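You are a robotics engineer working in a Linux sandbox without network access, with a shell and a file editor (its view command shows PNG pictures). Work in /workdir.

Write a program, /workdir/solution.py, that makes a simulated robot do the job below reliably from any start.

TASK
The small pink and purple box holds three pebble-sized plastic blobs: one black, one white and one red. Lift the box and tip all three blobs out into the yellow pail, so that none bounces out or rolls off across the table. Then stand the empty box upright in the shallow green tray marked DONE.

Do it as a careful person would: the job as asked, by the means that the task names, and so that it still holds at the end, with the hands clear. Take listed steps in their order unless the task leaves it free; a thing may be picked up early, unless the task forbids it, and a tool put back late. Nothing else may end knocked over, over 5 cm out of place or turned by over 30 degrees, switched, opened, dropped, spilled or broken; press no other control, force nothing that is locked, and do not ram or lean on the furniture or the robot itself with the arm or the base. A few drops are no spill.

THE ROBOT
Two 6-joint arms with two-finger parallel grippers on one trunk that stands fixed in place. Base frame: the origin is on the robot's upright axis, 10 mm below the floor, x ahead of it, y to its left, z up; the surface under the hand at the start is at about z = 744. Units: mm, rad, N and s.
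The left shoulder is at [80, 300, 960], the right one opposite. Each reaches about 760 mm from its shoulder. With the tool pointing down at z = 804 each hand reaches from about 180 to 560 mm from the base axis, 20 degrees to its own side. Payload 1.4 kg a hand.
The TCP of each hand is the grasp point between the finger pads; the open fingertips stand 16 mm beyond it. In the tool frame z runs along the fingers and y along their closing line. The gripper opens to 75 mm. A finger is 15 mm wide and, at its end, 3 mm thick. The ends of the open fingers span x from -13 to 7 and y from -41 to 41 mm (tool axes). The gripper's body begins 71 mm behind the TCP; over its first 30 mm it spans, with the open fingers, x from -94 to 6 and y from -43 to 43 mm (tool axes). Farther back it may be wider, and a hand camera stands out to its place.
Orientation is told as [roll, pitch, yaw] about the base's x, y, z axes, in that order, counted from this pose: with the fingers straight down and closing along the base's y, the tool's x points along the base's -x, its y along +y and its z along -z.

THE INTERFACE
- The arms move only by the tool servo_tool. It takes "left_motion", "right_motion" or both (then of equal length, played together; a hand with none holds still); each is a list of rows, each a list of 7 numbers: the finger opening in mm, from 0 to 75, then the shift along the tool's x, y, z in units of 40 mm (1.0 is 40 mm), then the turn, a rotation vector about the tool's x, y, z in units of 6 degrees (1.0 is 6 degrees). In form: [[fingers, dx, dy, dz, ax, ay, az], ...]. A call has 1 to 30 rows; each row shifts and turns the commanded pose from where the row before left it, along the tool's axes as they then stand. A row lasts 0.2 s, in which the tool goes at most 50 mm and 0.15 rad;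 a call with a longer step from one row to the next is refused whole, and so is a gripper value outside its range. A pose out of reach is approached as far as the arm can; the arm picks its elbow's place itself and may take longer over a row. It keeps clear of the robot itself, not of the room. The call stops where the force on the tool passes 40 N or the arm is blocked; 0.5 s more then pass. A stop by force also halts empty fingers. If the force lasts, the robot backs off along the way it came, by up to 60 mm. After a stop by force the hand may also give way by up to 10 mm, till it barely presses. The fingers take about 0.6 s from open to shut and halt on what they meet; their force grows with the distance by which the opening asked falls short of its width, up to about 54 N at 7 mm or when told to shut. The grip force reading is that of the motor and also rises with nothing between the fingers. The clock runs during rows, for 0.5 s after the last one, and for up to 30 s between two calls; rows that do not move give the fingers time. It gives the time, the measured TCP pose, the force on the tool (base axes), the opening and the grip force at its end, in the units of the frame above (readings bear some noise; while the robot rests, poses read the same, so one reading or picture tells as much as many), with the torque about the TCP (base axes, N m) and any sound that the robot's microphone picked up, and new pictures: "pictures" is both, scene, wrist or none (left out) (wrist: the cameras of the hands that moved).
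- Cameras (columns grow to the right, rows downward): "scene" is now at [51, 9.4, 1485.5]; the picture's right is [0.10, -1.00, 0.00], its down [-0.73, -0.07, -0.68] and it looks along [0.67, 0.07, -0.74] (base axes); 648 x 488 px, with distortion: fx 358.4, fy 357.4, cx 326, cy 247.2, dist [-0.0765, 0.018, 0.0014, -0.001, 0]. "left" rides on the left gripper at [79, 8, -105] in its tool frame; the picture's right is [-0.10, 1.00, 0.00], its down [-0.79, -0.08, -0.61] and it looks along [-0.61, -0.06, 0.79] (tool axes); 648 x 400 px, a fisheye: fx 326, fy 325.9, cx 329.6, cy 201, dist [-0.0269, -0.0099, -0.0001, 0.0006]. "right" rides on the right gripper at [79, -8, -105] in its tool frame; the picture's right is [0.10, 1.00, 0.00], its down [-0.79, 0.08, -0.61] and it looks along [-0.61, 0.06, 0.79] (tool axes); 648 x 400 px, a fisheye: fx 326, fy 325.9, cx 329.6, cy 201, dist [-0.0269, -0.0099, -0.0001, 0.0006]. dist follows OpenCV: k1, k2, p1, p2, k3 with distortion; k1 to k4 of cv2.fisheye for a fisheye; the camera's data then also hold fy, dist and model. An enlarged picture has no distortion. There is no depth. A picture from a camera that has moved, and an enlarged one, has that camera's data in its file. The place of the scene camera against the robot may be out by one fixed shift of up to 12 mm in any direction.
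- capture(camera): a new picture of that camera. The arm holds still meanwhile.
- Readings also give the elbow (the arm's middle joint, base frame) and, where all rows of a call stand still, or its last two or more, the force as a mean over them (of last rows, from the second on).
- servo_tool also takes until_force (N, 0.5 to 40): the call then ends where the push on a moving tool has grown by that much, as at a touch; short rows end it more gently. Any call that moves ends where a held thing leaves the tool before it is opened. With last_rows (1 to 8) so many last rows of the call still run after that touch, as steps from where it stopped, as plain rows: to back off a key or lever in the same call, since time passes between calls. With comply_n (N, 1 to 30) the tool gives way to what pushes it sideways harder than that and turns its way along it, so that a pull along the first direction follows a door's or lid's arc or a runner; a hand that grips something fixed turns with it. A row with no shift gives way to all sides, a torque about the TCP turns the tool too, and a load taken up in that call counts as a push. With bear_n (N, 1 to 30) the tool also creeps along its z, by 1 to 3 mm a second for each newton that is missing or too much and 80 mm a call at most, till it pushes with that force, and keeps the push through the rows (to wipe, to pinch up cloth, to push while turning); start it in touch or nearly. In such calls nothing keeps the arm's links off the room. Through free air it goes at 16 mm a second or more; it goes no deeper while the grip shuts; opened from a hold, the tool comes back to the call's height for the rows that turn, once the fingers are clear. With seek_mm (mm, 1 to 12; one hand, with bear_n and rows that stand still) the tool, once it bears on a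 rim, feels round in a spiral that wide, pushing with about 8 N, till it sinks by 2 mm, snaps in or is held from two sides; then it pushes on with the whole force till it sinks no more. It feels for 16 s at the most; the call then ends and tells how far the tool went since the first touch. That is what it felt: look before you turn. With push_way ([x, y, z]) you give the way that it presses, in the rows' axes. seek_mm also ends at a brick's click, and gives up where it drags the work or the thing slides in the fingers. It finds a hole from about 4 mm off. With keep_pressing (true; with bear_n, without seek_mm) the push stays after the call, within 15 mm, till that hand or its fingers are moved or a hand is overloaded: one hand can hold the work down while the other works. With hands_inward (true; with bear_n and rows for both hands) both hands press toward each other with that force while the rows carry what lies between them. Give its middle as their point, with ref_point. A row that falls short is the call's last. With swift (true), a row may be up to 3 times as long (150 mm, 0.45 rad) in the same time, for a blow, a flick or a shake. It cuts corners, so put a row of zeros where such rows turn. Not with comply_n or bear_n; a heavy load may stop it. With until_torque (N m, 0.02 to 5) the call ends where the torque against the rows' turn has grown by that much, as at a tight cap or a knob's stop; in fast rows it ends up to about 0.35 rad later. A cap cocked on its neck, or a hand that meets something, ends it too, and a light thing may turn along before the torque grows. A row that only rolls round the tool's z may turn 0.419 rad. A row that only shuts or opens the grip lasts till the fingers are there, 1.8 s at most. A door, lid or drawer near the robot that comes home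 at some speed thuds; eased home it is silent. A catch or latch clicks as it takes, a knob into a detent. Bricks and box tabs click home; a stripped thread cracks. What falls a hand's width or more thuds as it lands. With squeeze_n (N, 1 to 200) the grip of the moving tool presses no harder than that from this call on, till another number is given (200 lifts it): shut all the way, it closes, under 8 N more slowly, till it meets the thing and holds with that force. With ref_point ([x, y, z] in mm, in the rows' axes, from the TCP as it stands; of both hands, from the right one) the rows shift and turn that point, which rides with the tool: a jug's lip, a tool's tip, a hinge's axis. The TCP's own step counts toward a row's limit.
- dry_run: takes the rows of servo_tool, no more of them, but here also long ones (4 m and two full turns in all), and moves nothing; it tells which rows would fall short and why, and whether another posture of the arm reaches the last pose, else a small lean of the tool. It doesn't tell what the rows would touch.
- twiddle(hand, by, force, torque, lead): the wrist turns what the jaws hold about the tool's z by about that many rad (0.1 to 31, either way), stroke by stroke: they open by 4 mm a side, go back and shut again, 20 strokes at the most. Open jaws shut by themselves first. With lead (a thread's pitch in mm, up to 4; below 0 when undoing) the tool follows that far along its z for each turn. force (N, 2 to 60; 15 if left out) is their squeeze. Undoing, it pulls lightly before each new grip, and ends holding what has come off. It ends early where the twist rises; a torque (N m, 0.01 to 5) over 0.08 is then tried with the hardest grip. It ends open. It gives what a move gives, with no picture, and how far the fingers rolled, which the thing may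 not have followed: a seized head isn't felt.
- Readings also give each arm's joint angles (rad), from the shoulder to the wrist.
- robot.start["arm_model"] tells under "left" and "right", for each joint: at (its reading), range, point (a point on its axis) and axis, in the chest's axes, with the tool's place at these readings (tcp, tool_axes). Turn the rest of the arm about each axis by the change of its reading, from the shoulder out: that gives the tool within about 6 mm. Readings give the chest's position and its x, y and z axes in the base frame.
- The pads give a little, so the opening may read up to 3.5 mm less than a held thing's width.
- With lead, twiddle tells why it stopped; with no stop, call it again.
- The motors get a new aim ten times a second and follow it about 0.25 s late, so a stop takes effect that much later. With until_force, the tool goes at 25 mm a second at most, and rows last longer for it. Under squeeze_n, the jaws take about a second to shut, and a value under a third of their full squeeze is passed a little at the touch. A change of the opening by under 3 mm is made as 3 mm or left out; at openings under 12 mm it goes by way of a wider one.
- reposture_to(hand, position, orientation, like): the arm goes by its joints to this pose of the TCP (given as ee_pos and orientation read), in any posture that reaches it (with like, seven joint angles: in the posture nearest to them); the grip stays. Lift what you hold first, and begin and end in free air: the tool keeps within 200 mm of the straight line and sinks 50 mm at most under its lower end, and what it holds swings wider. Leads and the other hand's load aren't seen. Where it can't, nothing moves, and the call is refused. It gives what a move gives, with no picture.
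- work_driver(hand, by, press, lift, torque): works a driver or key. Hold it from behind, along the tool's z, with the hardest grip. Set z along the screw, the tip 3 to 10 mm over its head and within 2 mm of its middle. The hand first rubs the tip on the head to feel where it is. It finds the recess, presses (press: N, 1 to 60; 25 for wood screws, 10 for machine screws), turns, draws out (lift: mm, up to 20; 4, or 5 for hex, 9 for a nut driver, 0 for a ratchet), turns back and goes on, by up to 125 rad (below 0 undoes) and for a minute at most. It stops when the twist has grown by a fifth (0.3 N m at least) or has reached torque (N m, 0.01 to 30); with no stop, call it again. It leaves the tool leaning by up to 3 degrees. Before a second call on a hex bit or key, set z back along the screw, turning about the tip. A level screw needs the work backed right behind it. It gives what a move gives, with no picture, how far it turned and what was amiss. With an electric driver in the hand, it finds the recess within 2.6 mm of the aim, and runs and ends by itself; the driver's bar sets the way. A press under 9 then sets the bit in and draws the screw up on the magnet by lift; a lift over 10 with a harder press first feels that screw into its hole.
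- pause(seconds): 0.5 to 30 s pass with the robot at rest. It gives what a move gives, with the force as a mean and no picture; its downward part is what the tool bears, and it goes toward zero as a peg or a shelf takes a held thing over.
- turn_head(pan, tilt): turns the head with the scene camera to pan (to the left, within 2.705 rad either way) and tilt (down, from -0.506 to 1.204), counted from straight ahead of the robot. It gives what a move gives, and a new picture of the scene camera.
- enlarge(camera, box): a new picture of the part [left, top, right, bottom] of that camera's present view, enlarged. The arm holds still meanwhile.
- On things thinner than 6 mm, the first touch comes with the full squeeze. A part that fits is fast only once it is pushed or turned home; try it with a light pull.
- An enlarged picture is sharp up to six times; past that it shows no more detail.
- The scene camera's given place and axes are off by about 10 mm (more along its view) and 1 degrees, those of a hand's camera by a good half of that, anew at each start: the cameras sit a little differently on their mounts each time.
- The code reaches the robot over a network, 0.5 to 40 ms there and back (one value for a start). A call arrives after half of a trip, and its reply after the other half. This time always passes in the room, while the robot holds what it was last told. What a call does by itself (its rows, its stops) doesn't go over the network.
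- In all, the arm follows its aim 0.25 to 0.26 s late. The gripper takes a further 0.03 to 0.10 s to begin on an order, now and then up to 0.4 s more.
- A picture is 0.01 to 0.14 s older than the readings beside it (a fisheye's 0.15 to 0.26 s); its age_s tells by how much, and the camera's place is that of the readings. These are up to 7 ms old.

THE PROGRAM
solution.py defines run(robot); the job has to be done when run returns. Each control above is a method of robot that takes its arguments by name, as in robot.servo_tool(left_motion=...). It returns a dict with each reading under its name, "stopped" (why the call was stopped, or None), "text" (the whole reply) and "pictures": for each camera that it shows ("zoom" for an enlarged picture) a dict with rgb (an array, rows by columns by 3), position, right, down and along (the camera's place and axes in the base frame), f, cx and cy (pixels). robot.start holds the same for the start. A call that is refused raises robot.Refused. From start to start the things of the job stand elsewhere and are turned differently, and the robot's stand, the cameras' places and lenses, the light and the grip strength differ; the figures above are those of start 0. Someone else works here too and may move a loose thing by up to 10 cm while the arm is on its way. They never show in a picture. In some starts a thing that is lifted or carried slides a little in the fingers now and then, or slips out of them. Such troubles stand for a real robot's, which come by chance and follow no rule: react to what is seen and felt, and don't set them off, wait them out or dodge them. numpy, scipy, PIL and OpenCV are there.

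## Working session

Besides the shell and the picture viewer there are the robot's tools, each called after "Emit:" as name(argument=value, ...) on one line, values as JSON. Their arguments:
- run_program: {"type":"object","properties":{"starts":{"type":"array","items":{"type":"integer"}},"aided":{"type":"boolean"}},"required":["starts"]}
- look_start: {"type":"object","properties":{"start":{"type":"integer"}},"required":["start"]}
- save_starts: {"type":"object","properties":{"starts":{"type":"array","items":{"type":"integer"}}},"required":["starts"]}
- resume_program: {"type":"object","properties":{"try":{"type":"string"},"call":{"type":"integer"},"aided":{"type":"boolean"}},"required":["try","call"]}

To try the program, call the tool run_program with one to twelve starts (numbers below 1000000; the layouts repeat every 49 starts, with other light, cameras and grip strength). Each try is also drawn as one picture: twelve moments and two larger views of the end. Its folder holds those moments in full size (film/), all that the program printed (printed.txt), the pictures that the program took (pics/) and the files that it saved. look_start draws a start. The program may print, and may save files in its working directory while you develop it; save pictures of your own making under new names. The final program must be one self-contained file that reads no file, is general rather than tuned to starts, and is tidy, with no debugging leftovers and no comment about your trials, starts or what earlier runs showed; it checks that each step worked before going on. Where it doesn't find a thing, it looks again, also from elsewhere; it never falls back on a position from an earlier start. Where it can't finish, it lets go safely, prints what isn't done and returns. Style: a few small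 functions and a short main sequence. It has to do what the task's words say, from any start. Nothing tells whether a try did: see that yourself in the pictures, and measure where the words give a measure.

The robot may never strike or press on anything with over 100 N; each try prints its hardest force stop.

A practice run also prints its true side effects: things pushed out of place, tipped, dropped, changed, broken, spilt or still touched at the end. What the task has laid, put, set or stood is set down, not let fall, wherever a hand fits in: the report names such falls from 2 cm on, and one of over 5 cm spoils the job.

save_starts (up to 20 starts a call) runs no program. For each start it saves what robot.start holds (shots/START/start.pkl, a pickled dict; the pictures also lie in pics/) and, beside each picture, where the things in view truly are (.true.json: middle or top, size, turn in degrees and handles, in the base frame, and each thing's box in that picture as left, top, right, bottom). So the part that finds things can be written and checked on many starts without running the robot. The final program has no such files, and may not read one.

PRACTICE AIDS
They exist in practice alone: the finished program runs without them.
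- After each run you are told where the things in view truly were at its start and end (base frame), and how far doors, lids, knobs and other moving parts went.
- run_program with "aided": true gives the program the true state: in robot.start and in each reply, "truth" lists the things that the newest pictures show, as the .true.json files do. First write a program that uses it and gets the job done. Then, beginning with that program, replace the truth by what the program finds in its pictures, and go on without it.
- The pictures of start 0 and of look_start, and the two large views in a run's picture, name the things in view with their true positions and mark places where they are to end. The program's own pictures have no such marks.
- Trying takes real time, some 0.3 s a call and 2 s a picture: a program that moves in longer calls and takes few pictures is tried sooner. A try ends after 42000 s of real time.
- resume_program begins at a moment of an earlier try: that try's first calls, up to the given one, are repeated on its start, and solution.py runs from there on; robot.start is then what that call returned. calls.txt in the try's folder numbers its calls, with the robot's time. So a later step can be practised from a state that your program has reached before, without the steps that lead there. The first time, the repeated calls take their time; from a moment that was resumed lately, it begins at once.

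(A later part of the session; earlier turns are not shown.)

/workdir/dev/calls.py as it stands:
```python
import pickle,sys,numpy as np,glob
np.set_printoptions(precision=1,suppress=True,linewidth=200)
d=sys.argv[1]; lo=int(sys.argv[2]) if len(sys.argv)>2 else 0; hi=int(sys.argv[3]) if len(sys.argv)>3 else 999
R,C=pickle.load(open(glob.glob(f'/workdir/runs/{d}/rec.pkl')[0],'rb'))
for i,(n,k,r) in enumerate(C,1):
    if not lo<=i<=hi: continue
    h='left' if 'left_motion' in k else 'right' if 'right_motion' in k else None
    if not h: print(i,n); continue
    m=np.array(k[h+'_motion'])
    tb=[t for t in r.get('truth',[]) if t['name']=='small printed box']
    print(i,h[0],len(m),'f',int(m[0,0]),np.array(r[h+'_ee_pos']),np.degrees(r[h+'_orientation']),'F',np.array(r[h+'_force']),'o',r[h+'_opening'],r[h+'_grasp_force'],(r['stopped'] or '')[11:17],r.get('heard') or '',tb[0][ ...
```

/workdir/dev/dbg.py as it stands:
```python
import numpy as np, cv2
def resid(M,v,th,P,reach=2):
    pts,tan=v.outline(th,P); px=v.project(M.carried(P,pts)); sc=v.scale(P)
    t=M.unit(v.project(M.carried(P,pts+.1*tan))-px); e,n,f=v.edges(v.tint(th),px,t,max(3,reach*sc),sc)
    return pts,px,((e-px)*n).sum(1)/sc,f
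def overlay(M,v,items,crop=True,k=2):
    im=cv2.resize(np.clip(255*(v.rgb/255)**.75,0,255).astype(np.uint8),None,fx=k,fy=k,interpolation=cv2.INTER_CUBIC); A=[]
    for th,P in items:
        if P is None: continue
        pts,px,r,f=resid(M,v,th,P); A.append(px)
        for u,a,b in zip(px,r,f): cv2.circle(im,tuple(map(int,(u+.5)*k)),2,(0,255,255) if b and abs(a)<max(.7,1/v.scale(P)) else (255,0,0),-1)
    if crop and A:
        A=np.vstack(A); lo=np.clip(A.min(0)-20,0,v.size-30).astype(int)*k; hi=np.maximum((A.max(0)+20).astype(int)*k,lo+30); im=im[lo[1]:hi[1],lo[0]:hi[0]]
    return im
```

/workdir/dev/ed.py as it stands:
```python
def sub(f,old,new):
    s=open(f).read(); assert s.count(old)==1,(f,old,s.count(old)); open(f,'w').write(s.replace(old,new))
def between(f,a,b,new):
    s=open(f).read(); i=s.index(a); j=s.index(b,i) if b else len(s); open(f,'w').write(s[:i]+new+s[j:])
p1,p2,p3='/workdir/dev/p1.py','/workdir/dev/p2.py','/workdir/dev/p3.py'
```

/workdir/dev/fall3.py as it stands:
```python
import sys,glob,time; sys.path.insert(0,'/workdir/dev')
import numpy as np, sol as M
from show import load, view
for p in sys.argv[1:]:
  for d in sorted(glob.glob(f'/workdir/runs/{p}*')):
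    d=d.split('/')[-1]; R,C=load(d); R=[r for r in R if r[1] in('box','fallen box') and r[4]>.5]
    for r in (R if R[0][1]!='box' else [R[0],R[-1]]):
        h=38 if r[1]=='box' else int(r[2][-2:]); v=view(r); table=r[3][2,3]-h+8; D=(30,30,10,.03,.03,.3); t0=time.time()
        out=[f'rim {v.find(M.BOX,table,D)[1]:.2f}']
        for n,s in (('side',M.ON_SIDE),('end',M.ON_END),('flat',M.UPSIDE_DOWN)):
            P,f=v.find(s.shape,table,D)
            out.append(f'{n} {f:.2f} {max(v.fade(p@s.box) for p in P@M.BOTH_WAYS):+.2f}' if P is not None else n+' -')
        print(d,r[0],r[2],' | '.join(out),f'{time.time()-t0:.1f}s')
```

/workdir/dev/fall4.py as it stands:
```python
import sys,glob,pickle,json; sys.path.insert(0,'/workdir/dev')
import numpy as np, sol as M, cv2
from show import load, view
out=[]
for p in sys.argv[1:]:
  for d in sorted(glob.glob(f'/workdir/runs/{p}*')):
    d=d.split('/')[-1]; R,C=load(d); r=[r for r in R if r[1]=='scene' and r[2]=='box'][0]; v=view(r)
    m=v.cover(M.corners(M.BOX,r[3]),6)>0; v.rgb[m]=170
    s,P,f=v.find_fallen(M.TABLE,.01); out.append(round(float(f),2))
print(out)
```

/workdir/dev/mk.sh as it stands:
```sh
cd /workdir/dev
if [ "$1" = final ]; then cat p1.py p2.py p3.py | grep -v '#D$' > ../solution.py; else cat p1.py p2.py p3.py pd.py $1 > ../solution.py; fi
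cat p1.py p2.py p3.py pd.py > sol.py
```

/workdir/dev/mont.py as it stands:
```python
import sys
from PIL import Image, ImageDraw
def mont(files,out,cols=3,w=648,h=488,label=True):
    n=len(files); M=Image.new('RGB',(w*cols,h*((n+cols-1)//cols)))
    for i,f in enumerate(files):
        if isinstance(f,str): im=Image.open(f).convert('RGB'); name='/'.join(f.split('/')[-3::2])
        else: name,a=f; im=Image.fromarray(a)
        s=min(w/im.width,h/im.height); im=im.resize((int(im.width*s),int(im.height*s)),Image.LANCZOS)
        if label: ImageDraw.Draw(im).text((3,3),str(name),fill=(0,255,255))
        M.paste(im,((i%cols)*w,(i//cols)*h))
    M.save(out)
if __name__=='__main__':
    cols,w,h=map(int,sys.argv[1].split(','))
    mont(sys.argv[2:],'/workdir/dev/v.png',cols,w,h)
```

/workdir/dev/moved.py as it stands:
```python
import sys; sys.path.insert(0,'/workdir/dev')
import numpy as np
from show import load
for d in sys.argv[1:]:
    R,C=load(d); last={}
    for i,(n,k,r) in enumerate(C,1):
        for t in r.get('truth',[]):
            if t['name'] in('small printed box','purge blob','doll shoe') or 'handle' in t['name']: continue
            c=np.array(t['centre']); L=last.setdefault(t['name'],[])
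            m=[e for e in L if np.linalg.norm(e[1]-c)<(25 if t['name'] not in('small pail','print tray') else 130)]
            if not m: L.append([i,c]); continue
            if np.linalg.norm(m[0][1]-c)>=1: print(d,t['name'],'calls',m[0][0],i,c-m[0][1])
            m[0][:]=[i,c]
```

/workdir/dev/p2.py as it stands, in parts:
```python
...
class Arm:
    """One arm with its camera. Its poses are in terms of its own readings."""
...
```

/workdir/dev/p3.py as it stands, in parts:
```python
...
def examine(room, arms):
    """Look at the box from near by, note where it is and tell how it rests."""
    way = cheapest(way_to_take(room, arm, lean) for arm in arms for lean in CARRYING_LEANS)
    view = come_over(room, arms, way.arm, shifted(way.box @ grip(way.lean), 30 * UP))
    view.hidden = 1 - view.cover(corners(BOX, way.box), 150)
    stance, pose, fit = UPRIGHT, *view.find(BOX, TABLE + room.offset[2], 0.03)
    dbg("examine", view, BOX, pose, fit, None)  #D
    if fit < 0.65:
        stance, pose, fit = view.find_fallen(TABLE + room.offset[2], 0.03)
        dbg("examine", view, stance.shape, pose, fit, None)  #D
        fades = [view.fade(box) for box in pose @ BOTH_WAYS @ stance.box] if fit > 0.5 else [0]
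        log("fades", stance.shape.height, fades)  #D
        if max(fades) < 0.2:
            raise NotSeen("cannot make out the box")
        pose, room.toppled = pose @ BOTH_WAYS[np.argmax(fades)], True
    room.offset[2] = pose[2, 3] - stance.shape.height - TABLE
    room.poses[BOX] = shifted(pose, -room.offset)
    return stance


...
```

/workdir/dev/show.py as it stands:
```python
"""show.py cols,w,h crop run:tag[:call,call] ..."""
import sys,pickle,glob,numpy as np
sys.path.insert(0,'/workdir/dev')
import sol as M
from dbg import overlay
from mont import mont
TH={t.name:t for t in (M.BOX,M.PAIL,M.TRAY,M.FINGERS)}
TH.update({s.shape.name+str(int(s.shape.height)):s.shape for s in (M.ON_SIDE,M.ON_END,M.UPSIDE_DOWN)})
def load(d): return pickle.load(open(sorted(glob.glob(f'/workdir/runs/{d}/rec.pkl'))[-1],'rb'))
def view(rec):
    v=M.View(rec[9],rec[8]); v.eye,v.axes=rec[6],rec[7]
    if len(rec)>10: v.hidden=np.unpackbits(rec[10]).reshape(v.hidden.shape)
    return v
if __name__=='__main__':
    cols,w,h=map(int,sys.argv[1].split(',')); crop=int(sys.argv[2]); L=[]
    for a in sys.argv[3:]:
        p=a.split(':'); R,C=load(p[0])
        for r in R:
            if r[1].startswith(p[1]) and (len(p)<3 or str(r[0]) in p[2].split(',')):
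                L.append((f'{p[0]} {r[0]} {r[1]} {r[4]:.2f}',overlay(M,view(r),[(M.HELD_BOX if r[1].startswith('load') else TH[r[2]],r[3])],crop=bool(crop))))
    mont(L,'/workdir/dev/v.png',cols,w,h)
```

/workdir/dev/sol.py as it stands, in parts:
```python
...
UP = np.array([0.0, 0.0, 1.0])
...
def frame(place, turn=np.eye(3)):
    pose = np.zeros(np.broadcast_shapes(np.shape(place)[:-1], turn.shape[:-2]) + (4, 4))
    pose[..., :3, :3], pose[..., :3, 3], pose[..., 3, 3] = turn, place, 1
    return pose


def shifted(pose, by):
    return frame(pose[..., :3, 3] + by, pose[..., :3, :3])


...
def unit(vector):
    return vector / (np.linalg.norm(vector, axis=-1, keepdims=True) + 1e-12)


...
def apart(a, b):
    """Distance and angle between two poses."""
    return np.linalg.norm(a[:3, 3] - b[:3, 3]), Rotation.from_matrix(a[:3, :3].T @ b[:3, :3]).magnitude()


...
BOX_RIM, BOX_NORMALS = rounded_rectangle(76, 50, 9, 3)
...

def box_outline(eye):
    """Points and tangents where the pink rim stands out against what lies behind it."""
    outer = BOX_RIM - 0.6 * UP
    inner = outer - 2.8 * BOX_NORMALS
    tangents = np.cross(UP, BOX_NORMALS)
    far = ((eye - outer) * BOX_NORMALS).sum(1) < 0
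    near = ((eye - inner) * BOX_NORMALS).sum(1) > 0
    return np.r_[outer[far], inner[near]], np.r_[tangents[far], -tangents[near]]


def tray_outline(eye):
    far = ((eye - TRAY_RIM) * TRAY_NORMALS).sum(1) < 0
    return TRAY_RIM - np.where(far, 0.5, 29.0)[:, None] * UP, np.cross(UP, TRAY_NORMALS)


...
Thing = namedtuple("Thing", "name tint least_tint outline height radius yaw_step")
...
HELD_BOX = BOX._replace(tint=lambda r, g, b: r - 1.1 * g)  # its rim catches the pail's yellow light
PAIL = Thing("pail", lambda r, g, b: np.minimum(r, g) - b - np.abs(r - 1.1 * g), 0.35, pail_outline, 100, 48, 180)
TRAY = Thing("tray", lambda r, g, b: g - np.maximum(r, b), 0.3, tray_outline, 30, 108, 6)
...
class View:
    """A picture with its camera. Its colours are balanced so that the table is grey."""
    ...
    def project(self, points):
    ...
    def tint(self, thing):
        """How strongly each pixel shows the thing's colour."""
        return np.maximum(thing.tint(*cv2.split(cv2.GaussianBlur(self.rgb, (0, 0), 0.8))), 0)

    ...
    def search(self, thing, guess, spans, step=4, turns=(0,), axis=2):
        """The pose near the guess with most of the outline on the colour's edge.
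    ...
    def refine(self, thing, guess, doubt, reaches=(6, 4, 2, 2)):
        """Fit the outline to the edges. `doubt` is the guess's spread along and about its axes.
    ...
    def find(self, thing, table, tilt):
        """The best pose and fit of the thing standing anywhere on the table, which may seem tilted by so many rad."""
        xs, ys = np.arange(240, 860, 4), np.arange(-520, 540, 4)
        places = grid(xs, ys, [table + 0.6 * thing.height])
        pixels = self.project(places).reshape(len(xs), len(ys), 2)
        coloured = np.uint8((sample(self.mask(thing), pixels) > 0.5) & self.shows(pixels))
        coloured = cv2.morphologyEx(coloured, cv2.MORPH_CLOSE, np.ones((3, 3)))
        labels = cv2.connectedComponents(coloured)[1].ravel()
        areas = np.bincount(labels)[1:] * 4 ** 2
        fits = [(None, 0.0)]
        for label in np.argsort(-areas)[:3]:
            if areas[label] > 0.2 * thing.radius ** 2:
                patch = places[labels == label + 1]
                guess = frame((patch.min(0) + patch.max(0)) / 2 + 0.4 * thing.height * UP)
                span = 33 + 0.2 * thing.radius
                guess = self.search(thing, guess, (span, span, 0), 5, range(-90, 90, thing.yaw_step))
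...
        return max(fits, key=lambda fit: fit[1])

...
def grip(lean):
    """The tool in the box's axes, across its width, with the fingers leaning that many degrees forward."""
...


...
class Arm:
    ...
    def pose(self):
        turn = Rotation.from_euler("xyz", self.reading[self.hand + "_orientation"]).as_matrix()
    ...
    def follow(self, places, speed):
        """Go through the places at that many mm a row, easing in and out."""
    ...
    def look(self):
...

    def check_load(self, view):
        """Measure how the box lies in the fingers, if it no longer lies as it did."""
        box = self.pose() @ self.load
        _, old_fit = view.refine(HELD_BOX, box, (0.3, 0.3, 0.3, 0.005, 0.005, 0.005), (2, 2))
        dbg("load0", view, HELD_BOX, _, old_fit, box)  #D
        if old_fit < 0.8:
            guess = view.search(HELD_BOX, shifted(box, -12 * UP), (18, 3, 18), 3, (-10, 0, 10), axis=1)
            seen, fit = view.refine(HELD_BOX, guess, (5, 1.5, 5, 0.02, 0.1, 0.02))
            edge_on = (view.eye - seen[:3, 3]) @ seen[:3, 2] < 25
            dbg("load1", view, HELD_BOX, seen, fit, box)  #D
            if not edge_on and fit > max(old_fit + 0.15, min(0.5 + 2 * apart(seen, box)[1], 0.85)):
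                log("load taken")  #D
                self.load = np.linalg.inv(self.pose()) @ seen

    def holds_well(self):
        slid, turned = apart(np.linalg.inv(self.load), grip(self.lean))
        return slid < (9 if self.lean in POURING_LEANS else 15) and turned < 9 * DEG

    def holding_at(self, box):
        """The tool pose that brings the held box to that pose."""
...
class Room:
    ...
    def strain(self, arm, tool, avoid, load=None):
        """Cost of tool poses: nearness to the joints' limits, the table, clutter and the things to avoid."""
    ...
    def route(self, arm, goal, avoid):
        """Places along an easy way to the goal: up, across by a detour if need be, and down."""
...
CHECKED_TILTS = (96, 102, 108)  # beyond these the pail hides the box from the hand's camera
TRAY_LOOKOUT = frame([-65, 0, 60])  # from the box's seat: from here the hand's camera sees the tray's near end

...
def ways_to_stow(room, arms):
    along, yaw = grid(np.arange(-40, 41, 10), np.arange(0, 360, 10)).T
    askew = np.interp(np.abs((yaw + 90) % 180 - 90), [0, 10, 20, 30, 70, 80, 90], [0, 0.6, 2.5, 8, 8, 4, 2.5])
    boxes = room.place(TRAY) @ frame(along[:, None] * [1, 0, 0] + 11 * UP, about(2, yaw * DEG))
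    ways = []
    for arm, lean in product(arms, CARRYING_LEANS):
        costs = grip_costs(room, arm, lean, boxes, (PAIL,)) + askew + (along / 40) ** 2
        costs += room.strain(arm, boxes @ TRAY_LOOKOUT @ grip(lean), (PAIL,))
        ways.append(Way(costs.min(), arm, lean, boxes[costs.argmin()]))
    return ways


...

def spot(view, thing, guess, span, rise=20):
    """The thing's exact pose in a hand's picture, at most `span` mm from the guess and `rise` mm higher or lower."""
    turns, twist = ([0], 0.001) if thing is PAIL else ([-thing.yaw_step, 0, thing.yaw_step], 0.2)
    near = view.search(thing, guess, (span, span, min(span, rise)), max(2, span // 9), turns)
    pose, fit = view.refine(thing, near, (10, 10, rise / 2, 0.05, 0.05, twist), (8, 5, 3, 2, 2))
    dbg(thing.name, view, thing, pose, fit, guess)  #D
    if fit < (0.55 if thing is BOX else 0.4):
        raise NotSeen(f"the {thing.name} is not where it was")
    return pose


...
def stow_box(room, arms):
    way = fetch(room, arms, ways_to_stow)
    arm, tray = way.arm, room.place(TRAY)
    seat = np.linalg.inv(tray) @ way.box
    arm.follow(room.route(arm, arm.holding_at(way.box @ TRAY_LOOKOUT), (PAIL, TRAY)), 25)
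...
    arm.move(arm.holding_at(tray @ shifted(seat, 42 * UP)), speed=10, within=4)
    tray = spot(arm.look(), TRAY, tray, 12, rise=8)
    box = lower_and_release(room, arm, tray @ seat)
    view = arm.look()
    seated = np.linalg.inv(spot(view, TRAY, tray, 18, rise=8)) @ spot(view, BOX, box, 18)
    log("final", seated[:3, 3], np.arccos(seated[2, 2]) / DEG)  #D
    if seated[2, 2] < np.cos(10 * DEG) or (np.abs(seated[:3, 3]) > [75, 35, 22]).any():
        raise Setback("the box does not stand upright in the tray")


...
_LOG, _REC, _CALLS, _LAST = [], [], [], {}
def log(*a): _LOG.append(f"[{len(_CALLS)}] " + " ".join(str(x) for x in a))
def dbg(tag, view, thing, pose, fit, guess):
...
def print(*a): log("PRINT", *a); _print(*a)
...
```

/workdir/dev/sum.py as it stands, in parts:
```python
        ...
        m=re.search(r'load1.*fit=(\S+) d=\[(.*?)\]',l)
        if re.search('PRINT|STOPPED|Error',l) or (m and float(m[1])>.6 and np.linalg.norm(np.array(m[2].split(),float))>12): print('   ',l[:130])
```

```bash
cd /workdir/dev && python sum.py 019; python moved.py $(ls ../runs | grep ^019)
```

```text
019_start134: l30/0.5 l-30/0.9 r10/0.1 | fit box 0.92 pail 0.44 tray 0.98 mount 0.81 1.00 | touch 1.9 -1.1 0. | route 0.2
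   true lip [18 -2  8] [23  4 16] zmin 7 max tilt 120.0 thuds [112.]
    [16] load1 box [496.5 282.3 785.1] fit=0.71 d=[11.5 -2.6 -5.5] r=[-0.5  0.2 -0.5]
    [40] load1 box [596.1  61.1 914.4] fit=0.91 d=[ 8.7 -5.1 -8.4] r=[3.3 8.5 0. ]
019_start137: l30/0.8 l-30/0.9 r20/0.3 | fit box 0.97 pail 0.64 tray 0.98 mount 1.00 0.93 | touch 6.3 -6.5 2.3 | route 0.3
   true lip [18 -4  9] [21  0 16] zmin 9 max tilt 121.0 thuds [108.]
019_start139: l30/0.7 l30/0.7 l-30/0.9 l30/0.9 | fit box 0.95 pail 0.71 tray 0.60 mount 0.95 0.89 | touch 1.8 0.7 3.7 | route 0.4
   true lip [20 -4  9] [22  0 15] zmin 9 max tilt 122.0 thuds [112.]
019_start140: l30/0.4 l30/0.4 l30/0.4 l30/0.4 l30/0.4 l30/0.4 l-35/1.0 r20/0.4 | fit box 0.58 pail 0.69 tray 0.96 mount 0.87 0.93 | touch -7.8 -5.7 -5.7 -8.9 5.9 4.6 2.4 | route 0.3
   true lip [21 -6 13] [25 -4 17] zmin 12 max tilt 125.0 thuds [116.]
    [20] load1 box [478.5 285.  765.5] fit=0.92 d=[15.3 -0.9 -6.5] r=[-0.4 -1.1 -0.3]
    [36] load1 box [473.  288.3 766.7] fit=0.92 d=[14.4 -0.7 -4.4] r=[-0.7 -1.5 -0.5]
    [52] load1 box [469.4 287.9 764.8] fit=0.91 d=[14.1 -0.6 -4.7] r=[-0.2 -1.  -0.6]
    [73] load1 box [463.8 289.4 763.1] fit=0.83 d=[17.5 -0.6 -7.5] r=[-0.5 -0.3 -0.2]
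    [89] load1 box [457.2 290.8 765.4] fit=0.88 d=[11.4 -1.  -6.7] r=[-0.8 -1.1 -0.7]
019_start141: l20/0.5 l-35/1.0 r20/0.6 l30/2.5 | fit box 0.98 pail 0.63 tray 0.79 mount 0.96 0.94 | touch -2. -1.7 1.2 | route 0.3
   true lip [16  0 11] [19  2 14] zmin 9 max tilt 120.0 thuds [112.]
019_start142: l30/0.4 l-30/0.9 l20/0.3 | fit box 0.99 pail 0.73 tray 0.95 mount 0.96 0.93 | touch 2.2 3.3 1.5 | route 0.3
   true lip [16 -6 11] [22  2 19] zmin 9 max tilt 118.0 thuds [103. 108.]
    [12] load1 box [517.8 344.3 782.7] fit=0.92 d=[11.8 -0.4 -2.2] r=[ 0.  -1.  -0.1]
019_start145: l30/0.4 l30/0.5 l-35/1.3 l-35/1.0 l-35/1.0 l30/4.0 r30/0.8 r30/0.8 | fit box 0.75 pail 0.72 tray 0.00 mount 0.83 0.89 | touch -1.7 1.5 0.2 2.7 5.2 -4.9 -1.7 | route 0.3
   true lip [22 -6 11] [25  1 15] zmin 10 max tilt 121.0 thuds [107. 108.]
    [6] PRINT Setback: cannot see the tray
    [21] load1 box [492.3 291.9 768.6] fit=0.84 d=[  2.6  -0.8 -19.3] r=[-1.1  0.2  0.1]
    [59] load1 box [414.8  81.4 771.4] fit=0.83 d=[  0.9   0.3 -20.1] r=[ 0.1 -0.7  0.1]
    [79] STOPPED stopped in row 11 (left hand): the held thing left the tool; the commanded pose is now the measured one
    [79] PRINT Setback: the box slipped out of the fingers
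    [149] PRINT Setback: the tray is not where it was
    [174] load1 box [413.6 144.2 764.8] fit=0.89 d=[ 13.   3. -26.] r=[ 0.9 -2.7 -0.3]
019_start146: l20/0.2 l-30/0.9 l-30/0.9 r10/0.1 r10/0.1 | fit box 0.97 pail 0.65 tray 0.88 mount 0.93 1.00 | touch -1. -0.5 1.3 0.4 | route 0.4
   true lip [18 -4 10] [25  2 18] zmin 9 max tilt 120.0 thuds [109.]
    [37] load1 box [461.8 123.5 777.6] fit=0.88 d=[  1.7   1.8 -21. ] r=[ 0.7 -0.7 -0.4]
    [107] STOPPED stopped in row 6 (right hand): the held thing left the tool; the commanded pose is now the measured one
    [107] PRINT Setback: the box slipped out of the fingers
019_start137 small pail calls 52 53 [-1.  0.  0.]
019_start140 small pail calls 130 131 [0. 1. 0.]
```

```bash
cd /workdir/dev && grep -E '^\[([0-9]|1[0-9]|2[0-9]|3[0-6])\]' ../runs/019_start140/log.txt | grep -v -E 'ways|route|scene' | cut -c1-125; python calls.py 019_start140 16 20 | cut -c1-150;  grep -E 'tray' ../runs/019_start145/log.txt | cut -c1-125 | head -30
```

```text
[0] mount left fingers [402.2 289.5 898. ] fit=0.69 d=[  1.7 -11.1  -4.8] r=[-0.1  0.2  0. ]
[0] mount right fingers [ 396.5 -297.7  882.7] fit=0.93 d=[-2.4  1.8 -1.9] r=[-0.7  0.2  0.4]
[4] take left 30 0.4 direct 359.5 relay 1.9
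[6] mount left fingers [444.9 299.6 826.5] fit=0.71 d=[  3.7 -10.2  -2.6] r=[0.2 0.4 0.1]
[6] box box [449.6 280.2 748. ] fit=0.58 d=[ -0.  -29.4 -25. ] r=[1.6 0.2 3.3]
[7] reconciled left [  0.2 -29.4 -25. ]
[8] take left 30 0.4 direct 335.8 relay 1.9
[10] mount left fingers [456.7 268.4 808.2] fit=0.87 d=[  3.1 -10.3  -1.6] r=[0.4 0.4 0.1]
[10] box box [463.1 283.7 744.1] fit=0.99 d=[13.5  3.7 -3.9] r=[-0.2  7.3 -0.8]
[13] mount left fingers [470.5 272.7 765.3] fit=0.65 d=[  3.9 -10.7  -3.8] r=[-0.1  0.2  0. ]
[13] box box [466.8 286.5 749.3] fit=0.99 d=[3.7 2.7 5.3] r=[-0.3 -0.   0.4]
[15] mount left fingers [475.  276.3 772.3] fit=0.65 d=[  4.1 -10.7  -3.6] r=[-0.1  0.2  0. ]
[15] box box [466.  285.9 749.8] fit=0.96 d=[-0.8 -0.5  0.4] r=[ 0.2 -0.1 -0.1]
[20] load0 box [463.3 286.1 772.2] fit=0.26 d=[0.1 0.2 0.2] r=[ 0.  -0.1 -0. ]
[20] load1 box [478.5 285.  765.5] fit=0.92 d=[15.3 -0.9 -6.5] r=[-0.4 -1.1 -0.3]
[20] load taken
[23] touch [ 9.1 -0.  -7.8] [3.1, 0.3, 2.2]
[27] take left 30 0.4 direct 337.9 relay 1.9
[29] mount left fingers [458.1 274.7 801.8] fit=0.85 d=[  4.6 -10.4  -3. ] r=[0.2 0.3 0. ]
[29] box box [457.9 286.6 744.8] fit=0.99 d=[ 3.3  1.2 -4.9] r=[-0.2  7.3 -0.7]
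[31] mount left fingers [464.  274.4 766.6] fit=0.65 d=[  5.1 -11.   -4.1] r=[-0.1  0.2  0. ]
[31] box box [460.7 288.8 748.2] fit=0.91 d=[2.8 2.2 3.4] r=[ 0.2 -0.   0.4]
[36] load0 box [458.5 289.1 770.9] fit=0.22 d=[-0.   0.1 -0.1] r=[ 0. -0. -0.]
[36] load1 box [473.  288.3 766.7] fit=0.92 d=[14.4 -0.7 -4.4] r=[-0.7 -1.5 -0.5]
[36] load taken
16 l 9 f 75 [467.  287.2 737.8] [  0.2 -23.9   3.6] F [ 3.8 -0.8  0.9] o 75.0 0.0   [468.0, 285.0, 744.0]
17 l 3 f 75 [464.1 286.4 736.5] [  0.  -23.2   3.9] F [0.1 0.1 0.1] o 75.0 0.1   [468.0, 285.0, 744.0]
18 l 5 f 0 [464.  285.5 736.6] [  0.  -23.2   4. ] F [-1.7  0.7  2.1] o 49.5 22.2   [468.0, 287.0, 744.0]
19 l 7 f 0 [461.4 285.7 760.2] [  0.2 -21.4   3.8] F [ 0.3 -0.6 -3.2] o 49.5 22.5   [465.0, 287.0, 767.0]
20 l 1 f 0 [461.4 285.8 760.2] [  0.2 -21.4   3.8] F [-0.1 -0.3 -3. ] o 49.5 22.7   [465.0, 287.0, 767.0]
[3] scene tray [552.6 -11.9 764.8] fit=0.46 
[4] scene tray [549.5  -5.3 764.7] fit=0.46 
[5] scene tray [545.1 -21.5 764.1] fit=0.47 
[6] scene tray [550.3 -13.  764.3] fit=0.46 
[6] PRINT Setback: cannot see the tray
[7] scene tray [536.4  -9.9 764.7] fit=0.46 
[8] scene tray [549.7  -5.5 764.3] fit=0.46 
[9] scene tray [579.5 -21.4 729.1] fit=0.75 
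[10] scene tray [581.1 -21.8 725. ] fit=0.84 d=[ 27.5   0.4 -40. ] r=[-0.1  0.1  0.1]
[28] scene tray [581.6 -21.8 724.3] fit=0.86 d=[ 29.2   0.8 -40.7] r=[-0.1  0.2  0. ]
[40] scene tray [581.8 -21.8 724. ] fit=0.91 d=[ 29.5   0.8 -41. ] r=[-0.1  0.2 -0. ]
[49] scene tray [578.3 -21.9 731. ] fit=0.62 d=[ 26.    0.8 -34. ] r=[-0.  -0.   0.2]
[66] scene tray [552.1 -22.4 756.4] fit=0.50 d=[-1.7  0.2 -8.6] r=[-0.  -0.  -1.3]
[78] scene tray [552.5 -22.7 755.7] fit=0.50 d=[-1.3 -0.1 -9.3] r=[-0.  -0.  -1.1]
[83] scene tray [562.5  -9.  746. ] fit=0.48 d=[  8.8  13.6 -19. ] r=[0.  0.  2.4]
[84] scene tray [549.9  -5.3 764.4] fit=0.45 d=[-3.9 17.3 -0.6] r=[-0. -0.  0.]
[85] scene tray [544.6 -21.5 764.6] fit=0.45 d=[-9.1  1.  -0.4] r=[-0.  -0.  -0.8]
[86] scene tray [550.5 -12.9 764.5] fit=0.46 d=[-3.2  9.6 -0.5] r=[ 0.  0. -0.]
[87] scene tray [550.4 -13.1 764.4] fit=0.46 d=[-3.3  9.4 -0.6] r=[0.  0.  0.1]
[98] scene tray [560.8  53.1 768.1] fit=0.34 d=[ 7.1 75.7  3.1] r=[  0.   0. -91.]
[126] scene tray [550.6 -12.9 764.4] fit=0.46 d=[-3.2  9.6 -0.6] r=[0. 0. 0.]
[136] scene tray [550.3 -12.9 764.6] fit=0.47 d=[-3.4  9.7 -0.4] r=[-0. -0.  0.]
[147] scene tray [550.2 -12.9 764.4] fit=0.46 d=[-3.6  9.6 -0.6] r=[ 0.   0.  -0.1]
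[149] tray tray [552.2 -39.1 757.1] fit=0.00 d=[ 2.1 -5.6  0. ] r=[0. 0. 0.]
[149] PRINT Setback: the tray is not where it was
[151] scene tray [559.9  -8.9 748.4] fit=0.45 d=[  6.2  13.7 -16.6] r=[0.  0.  2.7]
[152] scene tray [549.9  -5.1 764.3] fit=0.46 d=[-3.8 17.5 -0.7] r=[0.  0.  0.1]
[153] scene tray [545.2 -21.5 764.1] fit=0.48 d=[-8.5  1.  -0.9] r=[ 0.  -0.  -0.6]
[154] scene tray [550.6 -13.  764.3] fit=0.46 d=[-3.2  9.5 -0.7] r=[-0.  0.  0.]
[155] scene tray [550.3 -12.8 764.3] fit=0.46 d=[-3.4  9.8 -0.7] r=[ 0.   0.  -0.2]
```

```bash
cd /workdir/dev && python show.py 4,320,240 1 019_start140:box:6,10,15 019_start140:load1:20 "019_start140:mount left:10,15" 019_start145:tray:149 019_start134:pail:40 && cp v.png v1.png && python - <<'EOF'
import sys; sys.path.insert(0,'/workdir/dev')
import numpy as np, sol as M, cv2
from show import load, view
from dbg import overlay
from mont import mont
R,C=load('019_start145'); L=[]
for r in R:
    if r[1]=='scene' and r[2]=='tray' and r[0] in (3,10):
        v=view(r); L.append((str(r[0]),overlay(M,v,[(M.TRAY,r[3])],k=6)))
        u=v.project(r[3][:3,3]).astype(int); t=v.tint(M.TRAY)[u[1]-50:u[1]+50,u[0]-50:u[0]+50]; L.append(('tint',np.uint8(np.dstack([np.clip(t*4,0,255)]*3))))
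mont(L,'/workdir/dev/v.png',4,320,320)
EOF
```

```text
(no output)
```

View /workdir/dev/v1.png

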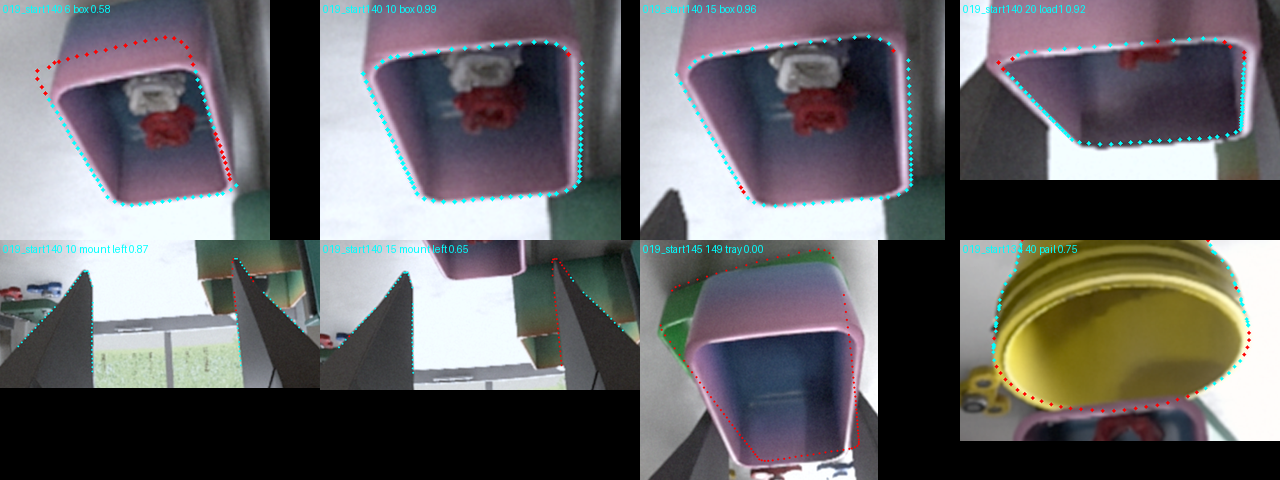

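View /workdir/dev/v.png

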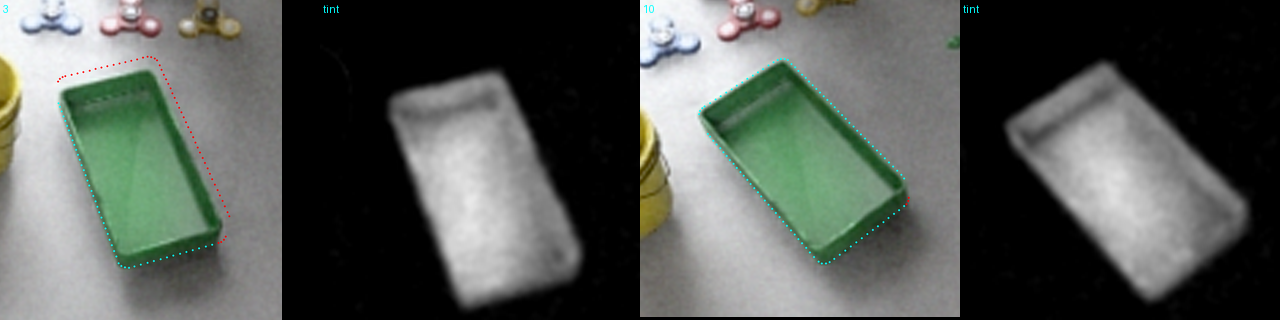

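```bash
cd /workdir/dev && cp sol.py sol_old.py && cat > e11.py <<'EOF'
from ed import *
between(p1,'def box_outline(eye):','def tray_outline','''def box_outline(eye, glare=False):
    """Points and tangents where the pink rim stands out against what lies behind it. Glare whitens its top."""
    outer = BOX_RIM - 0.6 * UP
    inner = outer - 2.8 * BOX_NORMALS
    tangents = np.cross(UP, BOX_NORMALS)
    far = ((eye - outer) * BOX_NORMALS).sum(1) < 0
    near = ((eye - inner) * BOX_NORMALS).sum(1) > 0
    points = np.r_[inner[far], outer[near]] if glare else np.r_[outer[far], inner[near]]
    return points, np.r_[tangents[far], -tangents[near]]


''')
sub(p1,'PAIL = Thing("pail"','GLARING_BOX = HELD_BOX._replace(outline=partial(box_outline, glare=True))\nPAIL = Thing("pail"')
sub(p1,'''                fits.append(self.refine(thing, guess, (30, 30, 15, tilt, tilt, 0.3)))''','''                reaches = (thing.radius / 6, thing.radius / 9, 4, 2, 2)
                fits.append(self.refine(thing, guess, (40, 40, 30, tilt, tilt, 0.3), reaches))''')
between(p2,'    def check_load(','    def holds_well','''    def check_load(self, view):
        """Measure how the box lies in the fingers, if it no longer lies as it did."""
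        box, looks = self.pose() @ self.load, (HELD_BOX, GLARING_BOX)
        old_fit = max(view.refine(look, box, (0.3, 0.3, 0.3, 0.005, 0.005, 0.005), (2, 2))[1] for look in looks)
        dbg("load0", view, HELD_BOX, box, old_fit, box)  #D
        if old_fit < 0.8:
            guess = view.search(HELD_BOX, shifted(box, -12 * UP), (18, 3, 18), 3, (-10, 0, 10), axis=1)
            fits = [view.refine(look, pose, (5, 1.5, 5, 0.02, 0.1, 0.02)) for look in looks for pose in (guess, box)]
            seen, fit = max(fits, key=lambda fit: fit[1] - apart(fit[0], box)[0] / 80)
            edge_on = (view.eye - seen[:3, 3]) @ seen[:3, 2] < 25
            dbg("load1", view, HELD_BOX, seen, fit, box)  #D
            if not edge_on and fit > max(old_fit + 0.15, min(0.5 + 2 * apart(seen, box)[1], 0.85)):
                log("load taken")  #D
                self.load = np.linalg.inv(self.pose()) @ seen

''')
sub(p2,'''TRAY_LOOKOUT = frame([-65, 0, 60])  # from the box's seat: from here the hand's camera sees the tray's near end''','''TRAY_LOOKOUTS = frame([[-100, 70, 60], [-100, -70, 60]])  # off the box's seat: here it does not hide the tray''')
sub(p2,'room.strain(arm, boxes @ TRAY_LOOKOUT @ grip(lean), (PAIL,))','room.strain(arm, boxes[:, None] @ TRAY_LOOKOUTS @ grip(lean), (PAIL,)).min(1)')
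sub(p3,'''    arm.follow(room.route(arm, arm.holding_at(way.box @ TRAY_LOOKOUT), (PAIL, TRAY)), 25)
    tray = spot(arm.look(), TRAY, tray, 62, rise=5)
''','''    lookout = min(arm.holding_at(way.box @ TRAY_LOOKOUTS),
                  key=lambda tool: room.strain(arm, tool, (PAIL,), arm.load) + apart(tool, arm.pose())[0] / 300)
    arm.follow(room.route(arm, lookout, (PAIL, TRAY)), 25)
    tray = spot(arm.look(), TRAY, tray, 62, rise=8)
''')
sub(p3,'span, rise=20):','span, rise=26):')
EOF
python e11.py; sh mk.sh; cat > scene9.py <<'EOF'
"""scene fits old vs new, with the table height misjudged"""
import sys,glob; sys.path.insert(0,'/workdir/dev')
import numpy as np, sol as M, sol_old as O
from show import load
from multiprocessing import Pool
def job(d):
    R,C=load(d); r=[r for r in R if r[1]=='scene'][0]; out=[]
    for X in (O,M):
        v=X.View(r[9]); out.append([[ (lambda p:(p[1],p[0][2,3]-t.height if p[0] is not None else 0))(v.find(t,735+dz,.01)) for dz in (0,-25,25)] for t in (X.BOX,X.PAIL,X.TRAY)])
    return d,np.array(out)
D=[d.split('/')[-1] for p in sys.argv[1:] for d in sorted(glob.glob(f'/workdir/runs/{p}*'))]
res=Pool(2).map(job,D); A=np.array([a for d,a in res])
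for i,n in enumerate(('old','new')):
    for j,t in enumerate(('box','pail','tray')): print(n,t,[np.sort(A[:,i,j,k,0])[:5].round(2).tolist() for k in range(3)])
print('apparent table',np.sort(A[:,1,2,0,1]).round()[[0,1,2,-3,-2,-1]])
for d,a in res:
    if a[1,:,0,0].min()<.75: print(d,a[:,:,0,0].round(2).tolist())
EOF
python scene9.py 012 013 014 018 019
```

```text
old box [[0.84, 0.86, 0.86, 0.87, 0.89], [0.75, 0.79, 0.87, 0.87, 0.87], [0.5, 0.51, 0.51, 0.53, 0.64]]
old pail [[0.97, 0.98, 0.98, 0.98, 0.98], [0.37, 0.4, 0.62, 0.68, 0.7], [0.42, 0.44, 0.47, 0.65, 0.76]]
old tray [[0.46, 0.47, 0.48, 0.76, 0.76], [0.58, 0.65, 0.68, 0.68, 0.7], [0.45, 0.45, 0.45, 0.46, 0.46]]
new box [[0.86, 0.87, 0.89, 0.89, 0.91], [0.8, 0.86, 0.89, 0.91, 0.91], [0.53, 0.55, 0.82, 0.86, 0.88]]
new pail [[0.94, 0.98, 0.98, 0.98, 0.98], [0.84, 0.94, 0.95, 0.97, 0.98], [0.47, 0.65, 0.78, 0.8, 0.83]]
new tray [[0.46, 0.48, 0.76, 0.77, 0.8], [0.6, 0.67, 0.68, 0.7, 0.77], [0.44, 0.45, 0.45, 0.46, 0.46]]
apparent table [699. 700. 700. 749. 753. 759.]
019_start140 [[0.93, 1.0, 0.76], [0.95, 1.0, 0.48]]
019_start145 [[0.93, 0.98, 0.46], [0.95, 1.0, 0.46]]
```

```bash
cd /workdir/dev && cat > load9.py <<'EOF'
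"""first look after each grip: old vs new load estimate"""
import sys,glob; sys.path.insert(0,'/workdir/dev')
import numpy as np, sol as M, sol_old as O
from show import load, view
from multiprocessing import Pool
class A:
    def pose(s): return np.eye(4)
def job(d):
    R,C=load(d); out=[]
    for r in R:
        if r[1]=='load0' and r[4]<.8:
            res=[]
            for X in (O,M):
                v=X.View(r[9],r[8]); v.eye,v.axes=r[6],r[7]; a=A(); a.load=r[5]; X.Arm.check_load(a,v); res.append(((np.linalg.inv(r[5])@a.load)[:3,3].round(),round(float(X._REC[-1][4]),2)))
            if max(np.linalg.norm(x[0]) for x in res)>6: out.append(f'{d} {r[0]} old {res[0][0]} {res[0][1]} new {res[1][0]} {res[1][1]}')
    return out
D=[d.split('/')[-1] for p in sys.argv[1:] for d in sorted(glob.glob(f'/workdir/runs/{p}*'))]
for o in Pool(2).map(job,D):
    for l in o: print(l)
EOF
python load9.py 018 019
```

```text
018_start19 12 old [ 4. -1. -5.] 0.86 new [-2.  0.  1.] 0.87
018_start19 50 old [-2. -0. -6.] 0.83 new [-1.  1.  4.] 0.87
018_start19 76 old [-1. -0. -3.] 0.76 new [-1.  1.  7.] 0.84
018_start22 19 old [-0. -2. -7.] 0.89 new [-1. -2. -7.] 0.89
018_start22 70 old [-10.   0. -12.] 0.95 new [-10.   1.   0.] 0.96
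018_start27 16 old [15. -1. -4.] 0.93 new [4. 0. 1.] 0.92
018_start27 36 old [13. -1. -5.] 0.91 new [3. 0. 2.] 0.83
018_start27 39 old [-6.  1.  5.] 0.89 new [-6.  1.  5.] 0.89
018_start29 20 old [ 6. -1.  2.] 0.91 new [ 6. -1.  2.] 0.92
018_start30 17 old [11. -1. -4.] 0.87 new [ 1. -0.  1.] 0.83
018_start33 15 old [-7.  1. -2.] 0.95 new [-7.  1. -2.] 0.95
018_start33 50 old [ -4.  -0. -11.] 0.87 new [-5. -2.  0.] 0.83
018_start33 95 old [ -2.   0. -17.] 0.94 new [ -2.   0. -17.] 0.94
018_start34 23 old [ 7. -2.  1.] 0.91 new [ 7. -2.  1.] 0.92
018_start34 26 old [-8.  1.  3.] 0.86 new [-8.  1.  3.] 0.86
018_start35 12 old [10. -1. -0.] 0.92 new [0. 0. 3.] 0.96
018_start35 15 old [-9.  1.  3.] 0.96 new [-9.  1.  3.] 0.96
019_start134 16 old [12. -2. -5.] 0.71 new [ 0. -0.  0.] 0.66
019_start134 19 old [-5.  1.  4.] 0.88 new [-5.  1.  4.] 0.88
019_start134 40 old [ -5.  -1. -12.] 0.91 new [ 0. -0.  0.] 0.84
019_start139 17 old [ 9. -1. -3.] 0.82 new [-1. -0.  1.] 0.92
019_start139 82 old [ 8. -1.  0.] 0.83 new [-4.  0.  5.] 0.83
019_start140 20 old [16. -2. -4.] 0.92 new [5. 0. 0.] 0.92
019_start140 36 old [15. -2. -2.] 0.92 new [5. 0. 2.] 0.93
019_start140 52 old [15. -2. -2.] 0.91 new [4. 0. 2.] 0.92
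019_start140 73 old [18. -2. -5.] 0.83 new [ 7.  0. -0.] 0.91
019_start140 89 old [12. -2. -5.] 0.88 new [ 2.  0. -0.] 0.92
019_start140 92 old [-7.  2.  3.] 0.88 new [-7.  2.  3.] 0.88
019_start140 158 old [ 6. -0. -4.] 0.84 new [-1. -1.  3.] 0.88
019_start140 161 old [-7. -0.  5.] 0.88 new [-7. -0.  5.] 0.88
019_start142 12 old [12. -2. -1.] 0.92 new [ 3. -0.  2.] 0.89
019_start142 15 old [-7.  2.  4.] 0.99 new [-7.  2.  4.] 0.99
019_start142 36 old [-2.  0. -8.] 0.82 new [-2.  0. -7.] 0.82
019_start145 21 old [  1.  -1. -19.] 0.84 new [ -6.  -0. -14.] 0.84
019_start145 59 old [ -1.   0. -20.] 0.83 new [-2.  0. -9.] 0.83
019_start145 146 old [ -5.   0. -11.] 1.0 new [ -5.   0. -11.] 1.0
019_start145 174 old [ 15.  -1. -25.] 0.89 new [  5.  -1. -19.] 0.86
019_start145 192 old [10. -1. -0.] 0.74 new [ 3. -1.  3.] 0.76
019_start146 17 old [-0. -1. -7.] 0.78 new [-6.  0. -1.] 0.86
019_start146 37 old [ -3.   0. -21.] 0.88 new [-3.  0. -8.] 0.86
019_start146 62 old [-2. -0. -7.] 0.84 new [-2. -0. -6.] 0.84
019_start146 105 old [1. 0. 6.] 0.91 new [1. 0. 6.] 0.91
```

```bash
cd /workdir/dev && cat > e12.py <<'EOF'
from ed import *
sub(p1,'''                reaches = (thing.radius / 6, thing.radius / 9, 4, 2, 2)
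                fits.append(self.refine(thing, guess, (40, 40, 30, tilt, tilt, 0.3), reaches))''','''                for farther in (0, 35, -35):
                    near = self.search(thing, shifted(guess, farther * unit(guess[:3, 3] - self.eye)), (12, 12, 0), 3)
                    fits.append(self.refine(thing, near, (30, 30, 20, tilt, tilt, 0.3)))''')
EOF
python e12.py; sh mk.sh; time python scene9.py 012 013 014 018 019; python fall4.py 014 018 019; sed -i 's/D=(30,30,10,.03,.03,.3)/D=.03/' fall3.py; python fall3.py 016 017 | cut -c1-110
```

```text
old box [[0.84, 0.86, 0.86, 0.87, 0.89], [0.75, 0.79, 0.87, 0.87, 0.87], [0.5, 0.51, 0.51, 0.53, 0.64]]
old pail [[0.97, 0.98, 0.98, 0.98, 0.98], [0.37, 0.4, 0.62, 0.68, 0.7], [0.42, 0.44, 0.47, 0.65, 0.76]]
old tray [[0.46, 0.47, 0.48, 0.76, 0.76], [0.58, 0.65, 0.68, 0.68, 0.7], [0.45, 0.45, 0.45, 0.46, 0.46]]
new box [[0.87, 0.89, 0.89, 0.91, 0.93], [0.87, 0.89, 0.9, 0.91, 0.92], [0.86, 0.87, 0.89, 0.89, 0.92]]
new pail [[0.96, 0.97, 0.98, 0.98, 0.98], [0.96, 0.98, 0.98, 0.98, 0.98], [0.96, 0.97, 0.98, 0.98, 0.98]]
new tray [[0.77, 0.78, 0.8, 0.81, 0.83], [0.78, 0.8, 0.8, 0.81, 0.81], [0.47, 0.77, 0.79, 0.8, 0.81]]
apparent table [682. 685. 699. 748. 754. 760.]
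[0.45, 0.41, 0.42, 0.42, 0.42, 0.4, 0.45, 0.45, 0.43, 0.39, 0.67, 0.39, 0.41, 0.39, 0.41, 0.39, 0.44, 0.41, 0.43, 0.41, 0.48, 0.44, 0.41, 0.48, 0.45, 0.45]
016_start18 7 fallen box50 rim 0.34 | side 0.85 +0.50 | end 0.46 +0.18 | flat 0.57 -0.02 1.9s
016_start18 10 fallen box50 rim 0.28 | side 0.83 +0.45 | end 0.54 +0.59 | flat 0.57 -0.01 2.0s
016_start18 28 fallen box76 rim 0.49 | side 0.62 +0.38 | end 0.85 +0.55 | flat 0.64 +0.16 1.9s
016_start18 30 fallen box76 rim 0.28 | side 0.64 +0.02 | end 0.85 +0.52 | flat 0.59 -0.58 1.8s
016_start18 32 fallen box76 rim 0.28 | side 0.61 +0.08 | end 0.85 +0.49 | flat 0.58 -0.61 1.7s
016_start18 50 fallen box76 rim 0.57 | side 0.44 +0.29 | end 0.94 +0.05 | flat 0.47 -0.72 1.7s
016_start18 52 fallen box76 rim 0.56 | side 0.59 +0.28 | end 0.63 +0.29 | flat 0.53 +0.93 1.7s
017_start18 9 fallen box50 rim 0.42 | side 0.88 +0.53 | end 0.38 +0.58 | flat 0.62 +0.02 1.6s
017_start18 11 fallen box50 rim 0.30 | side 0.56 +0.49 | end 0.56 +0.59 | flat 0.60 -0.01 1.5s
017_start18 33 fallen box76 rim 0.28 | side 0.40 +0.09 | end 0.82 +0.34 | flat 0.57 -0.00 1.6s
017_start18 35 fallen box76 rim 0.41 | side 0.52 +0.15 | end 0.62 +0.02 | flat 0.52 -0.01 1.5s
017_start18 50 fallen box76 rim 0.43 | side 0.50 +0.44 | end 0.79 +0.37 | flat 0.54 -0.00 1.5s
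017_start18 53 fallen box76 rim 0.25 | side 0.45 +0.35 | end 0.63 -0.00 | flat 0.54 +1.05 1.4s
017_start18 58 fallen box76 rim 0.37 | side 0.40 +0.27 | end 0.74 +0.30 | flat 0.48 -0.00 1.5s
017_start18 80 fallen box38 rim 0.00 | side 0.38 +0.04 | end 0.35 +0.06 | flat 0.59 +0.22 0.9s
017_start18 83 fallen box38 rim 0.21 | side 0.46 +0.37 | end - | flat 0.72 -0.31 0.9s
017_start18 85 fallen box38 rim 0.22 | side 0.42 +0.08 | end 0.33 +0.06 | flat 0.58 +0.63 1.2s
017_start18 88 fallen box38 rim 0.17 | side 0.47 +0.13 | end 0.25 +0.10 | flat 0.57 +0.65 0.9s
017_start18 109 fallen box76 rim 0.37 | side 0.56 +0.55 | end 0.78 +0.48 | flat 0.66 +0.01 0.5s
017_start18 113 fallen box76 rim 0.41 | side 0.54 +0.57 | end 0.74 +0.56 | flat 0.68 +0.03 0.6s
017_start18 131 box rim 0.74 | side 0.60 +0.19 | end 0.67 +0.04 | flat 0.83 -0.42 1.7s
017_start18 136 box rim 1.00 | side 0.67 -0.02 | end 0.55 +0.02 | flat 0.80 -0.27 1.1s
017_start18 156 box rim 0.93 | side 0.65 +0.26 | end 0.60 +0.32 | flat 0.73 -0.31 1.2s
real	1m34.137s
user	2m52.921s
sys	0m11.792s
```

```bash
cd /workdir/dev && sed -i 's/TABLE + room.offset\[2\], 0.03)/TABLE + room.offset[2], 0.05)/; s/if max(fades) < 0.2:/if max(fades) < 0.3:/' p3.py && sh mk.sh && python - <<'EOF'
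import re
s=open('/workdir/dev/sum.py').read()
s=s.replace("'PRINT|STOPPED|Error'","'PRINT|Error'").replace("l[:130]","l[:100]")
open('/workdir/dev/sum.py','w').write(s)
EOF
```

```text
(no output)
```

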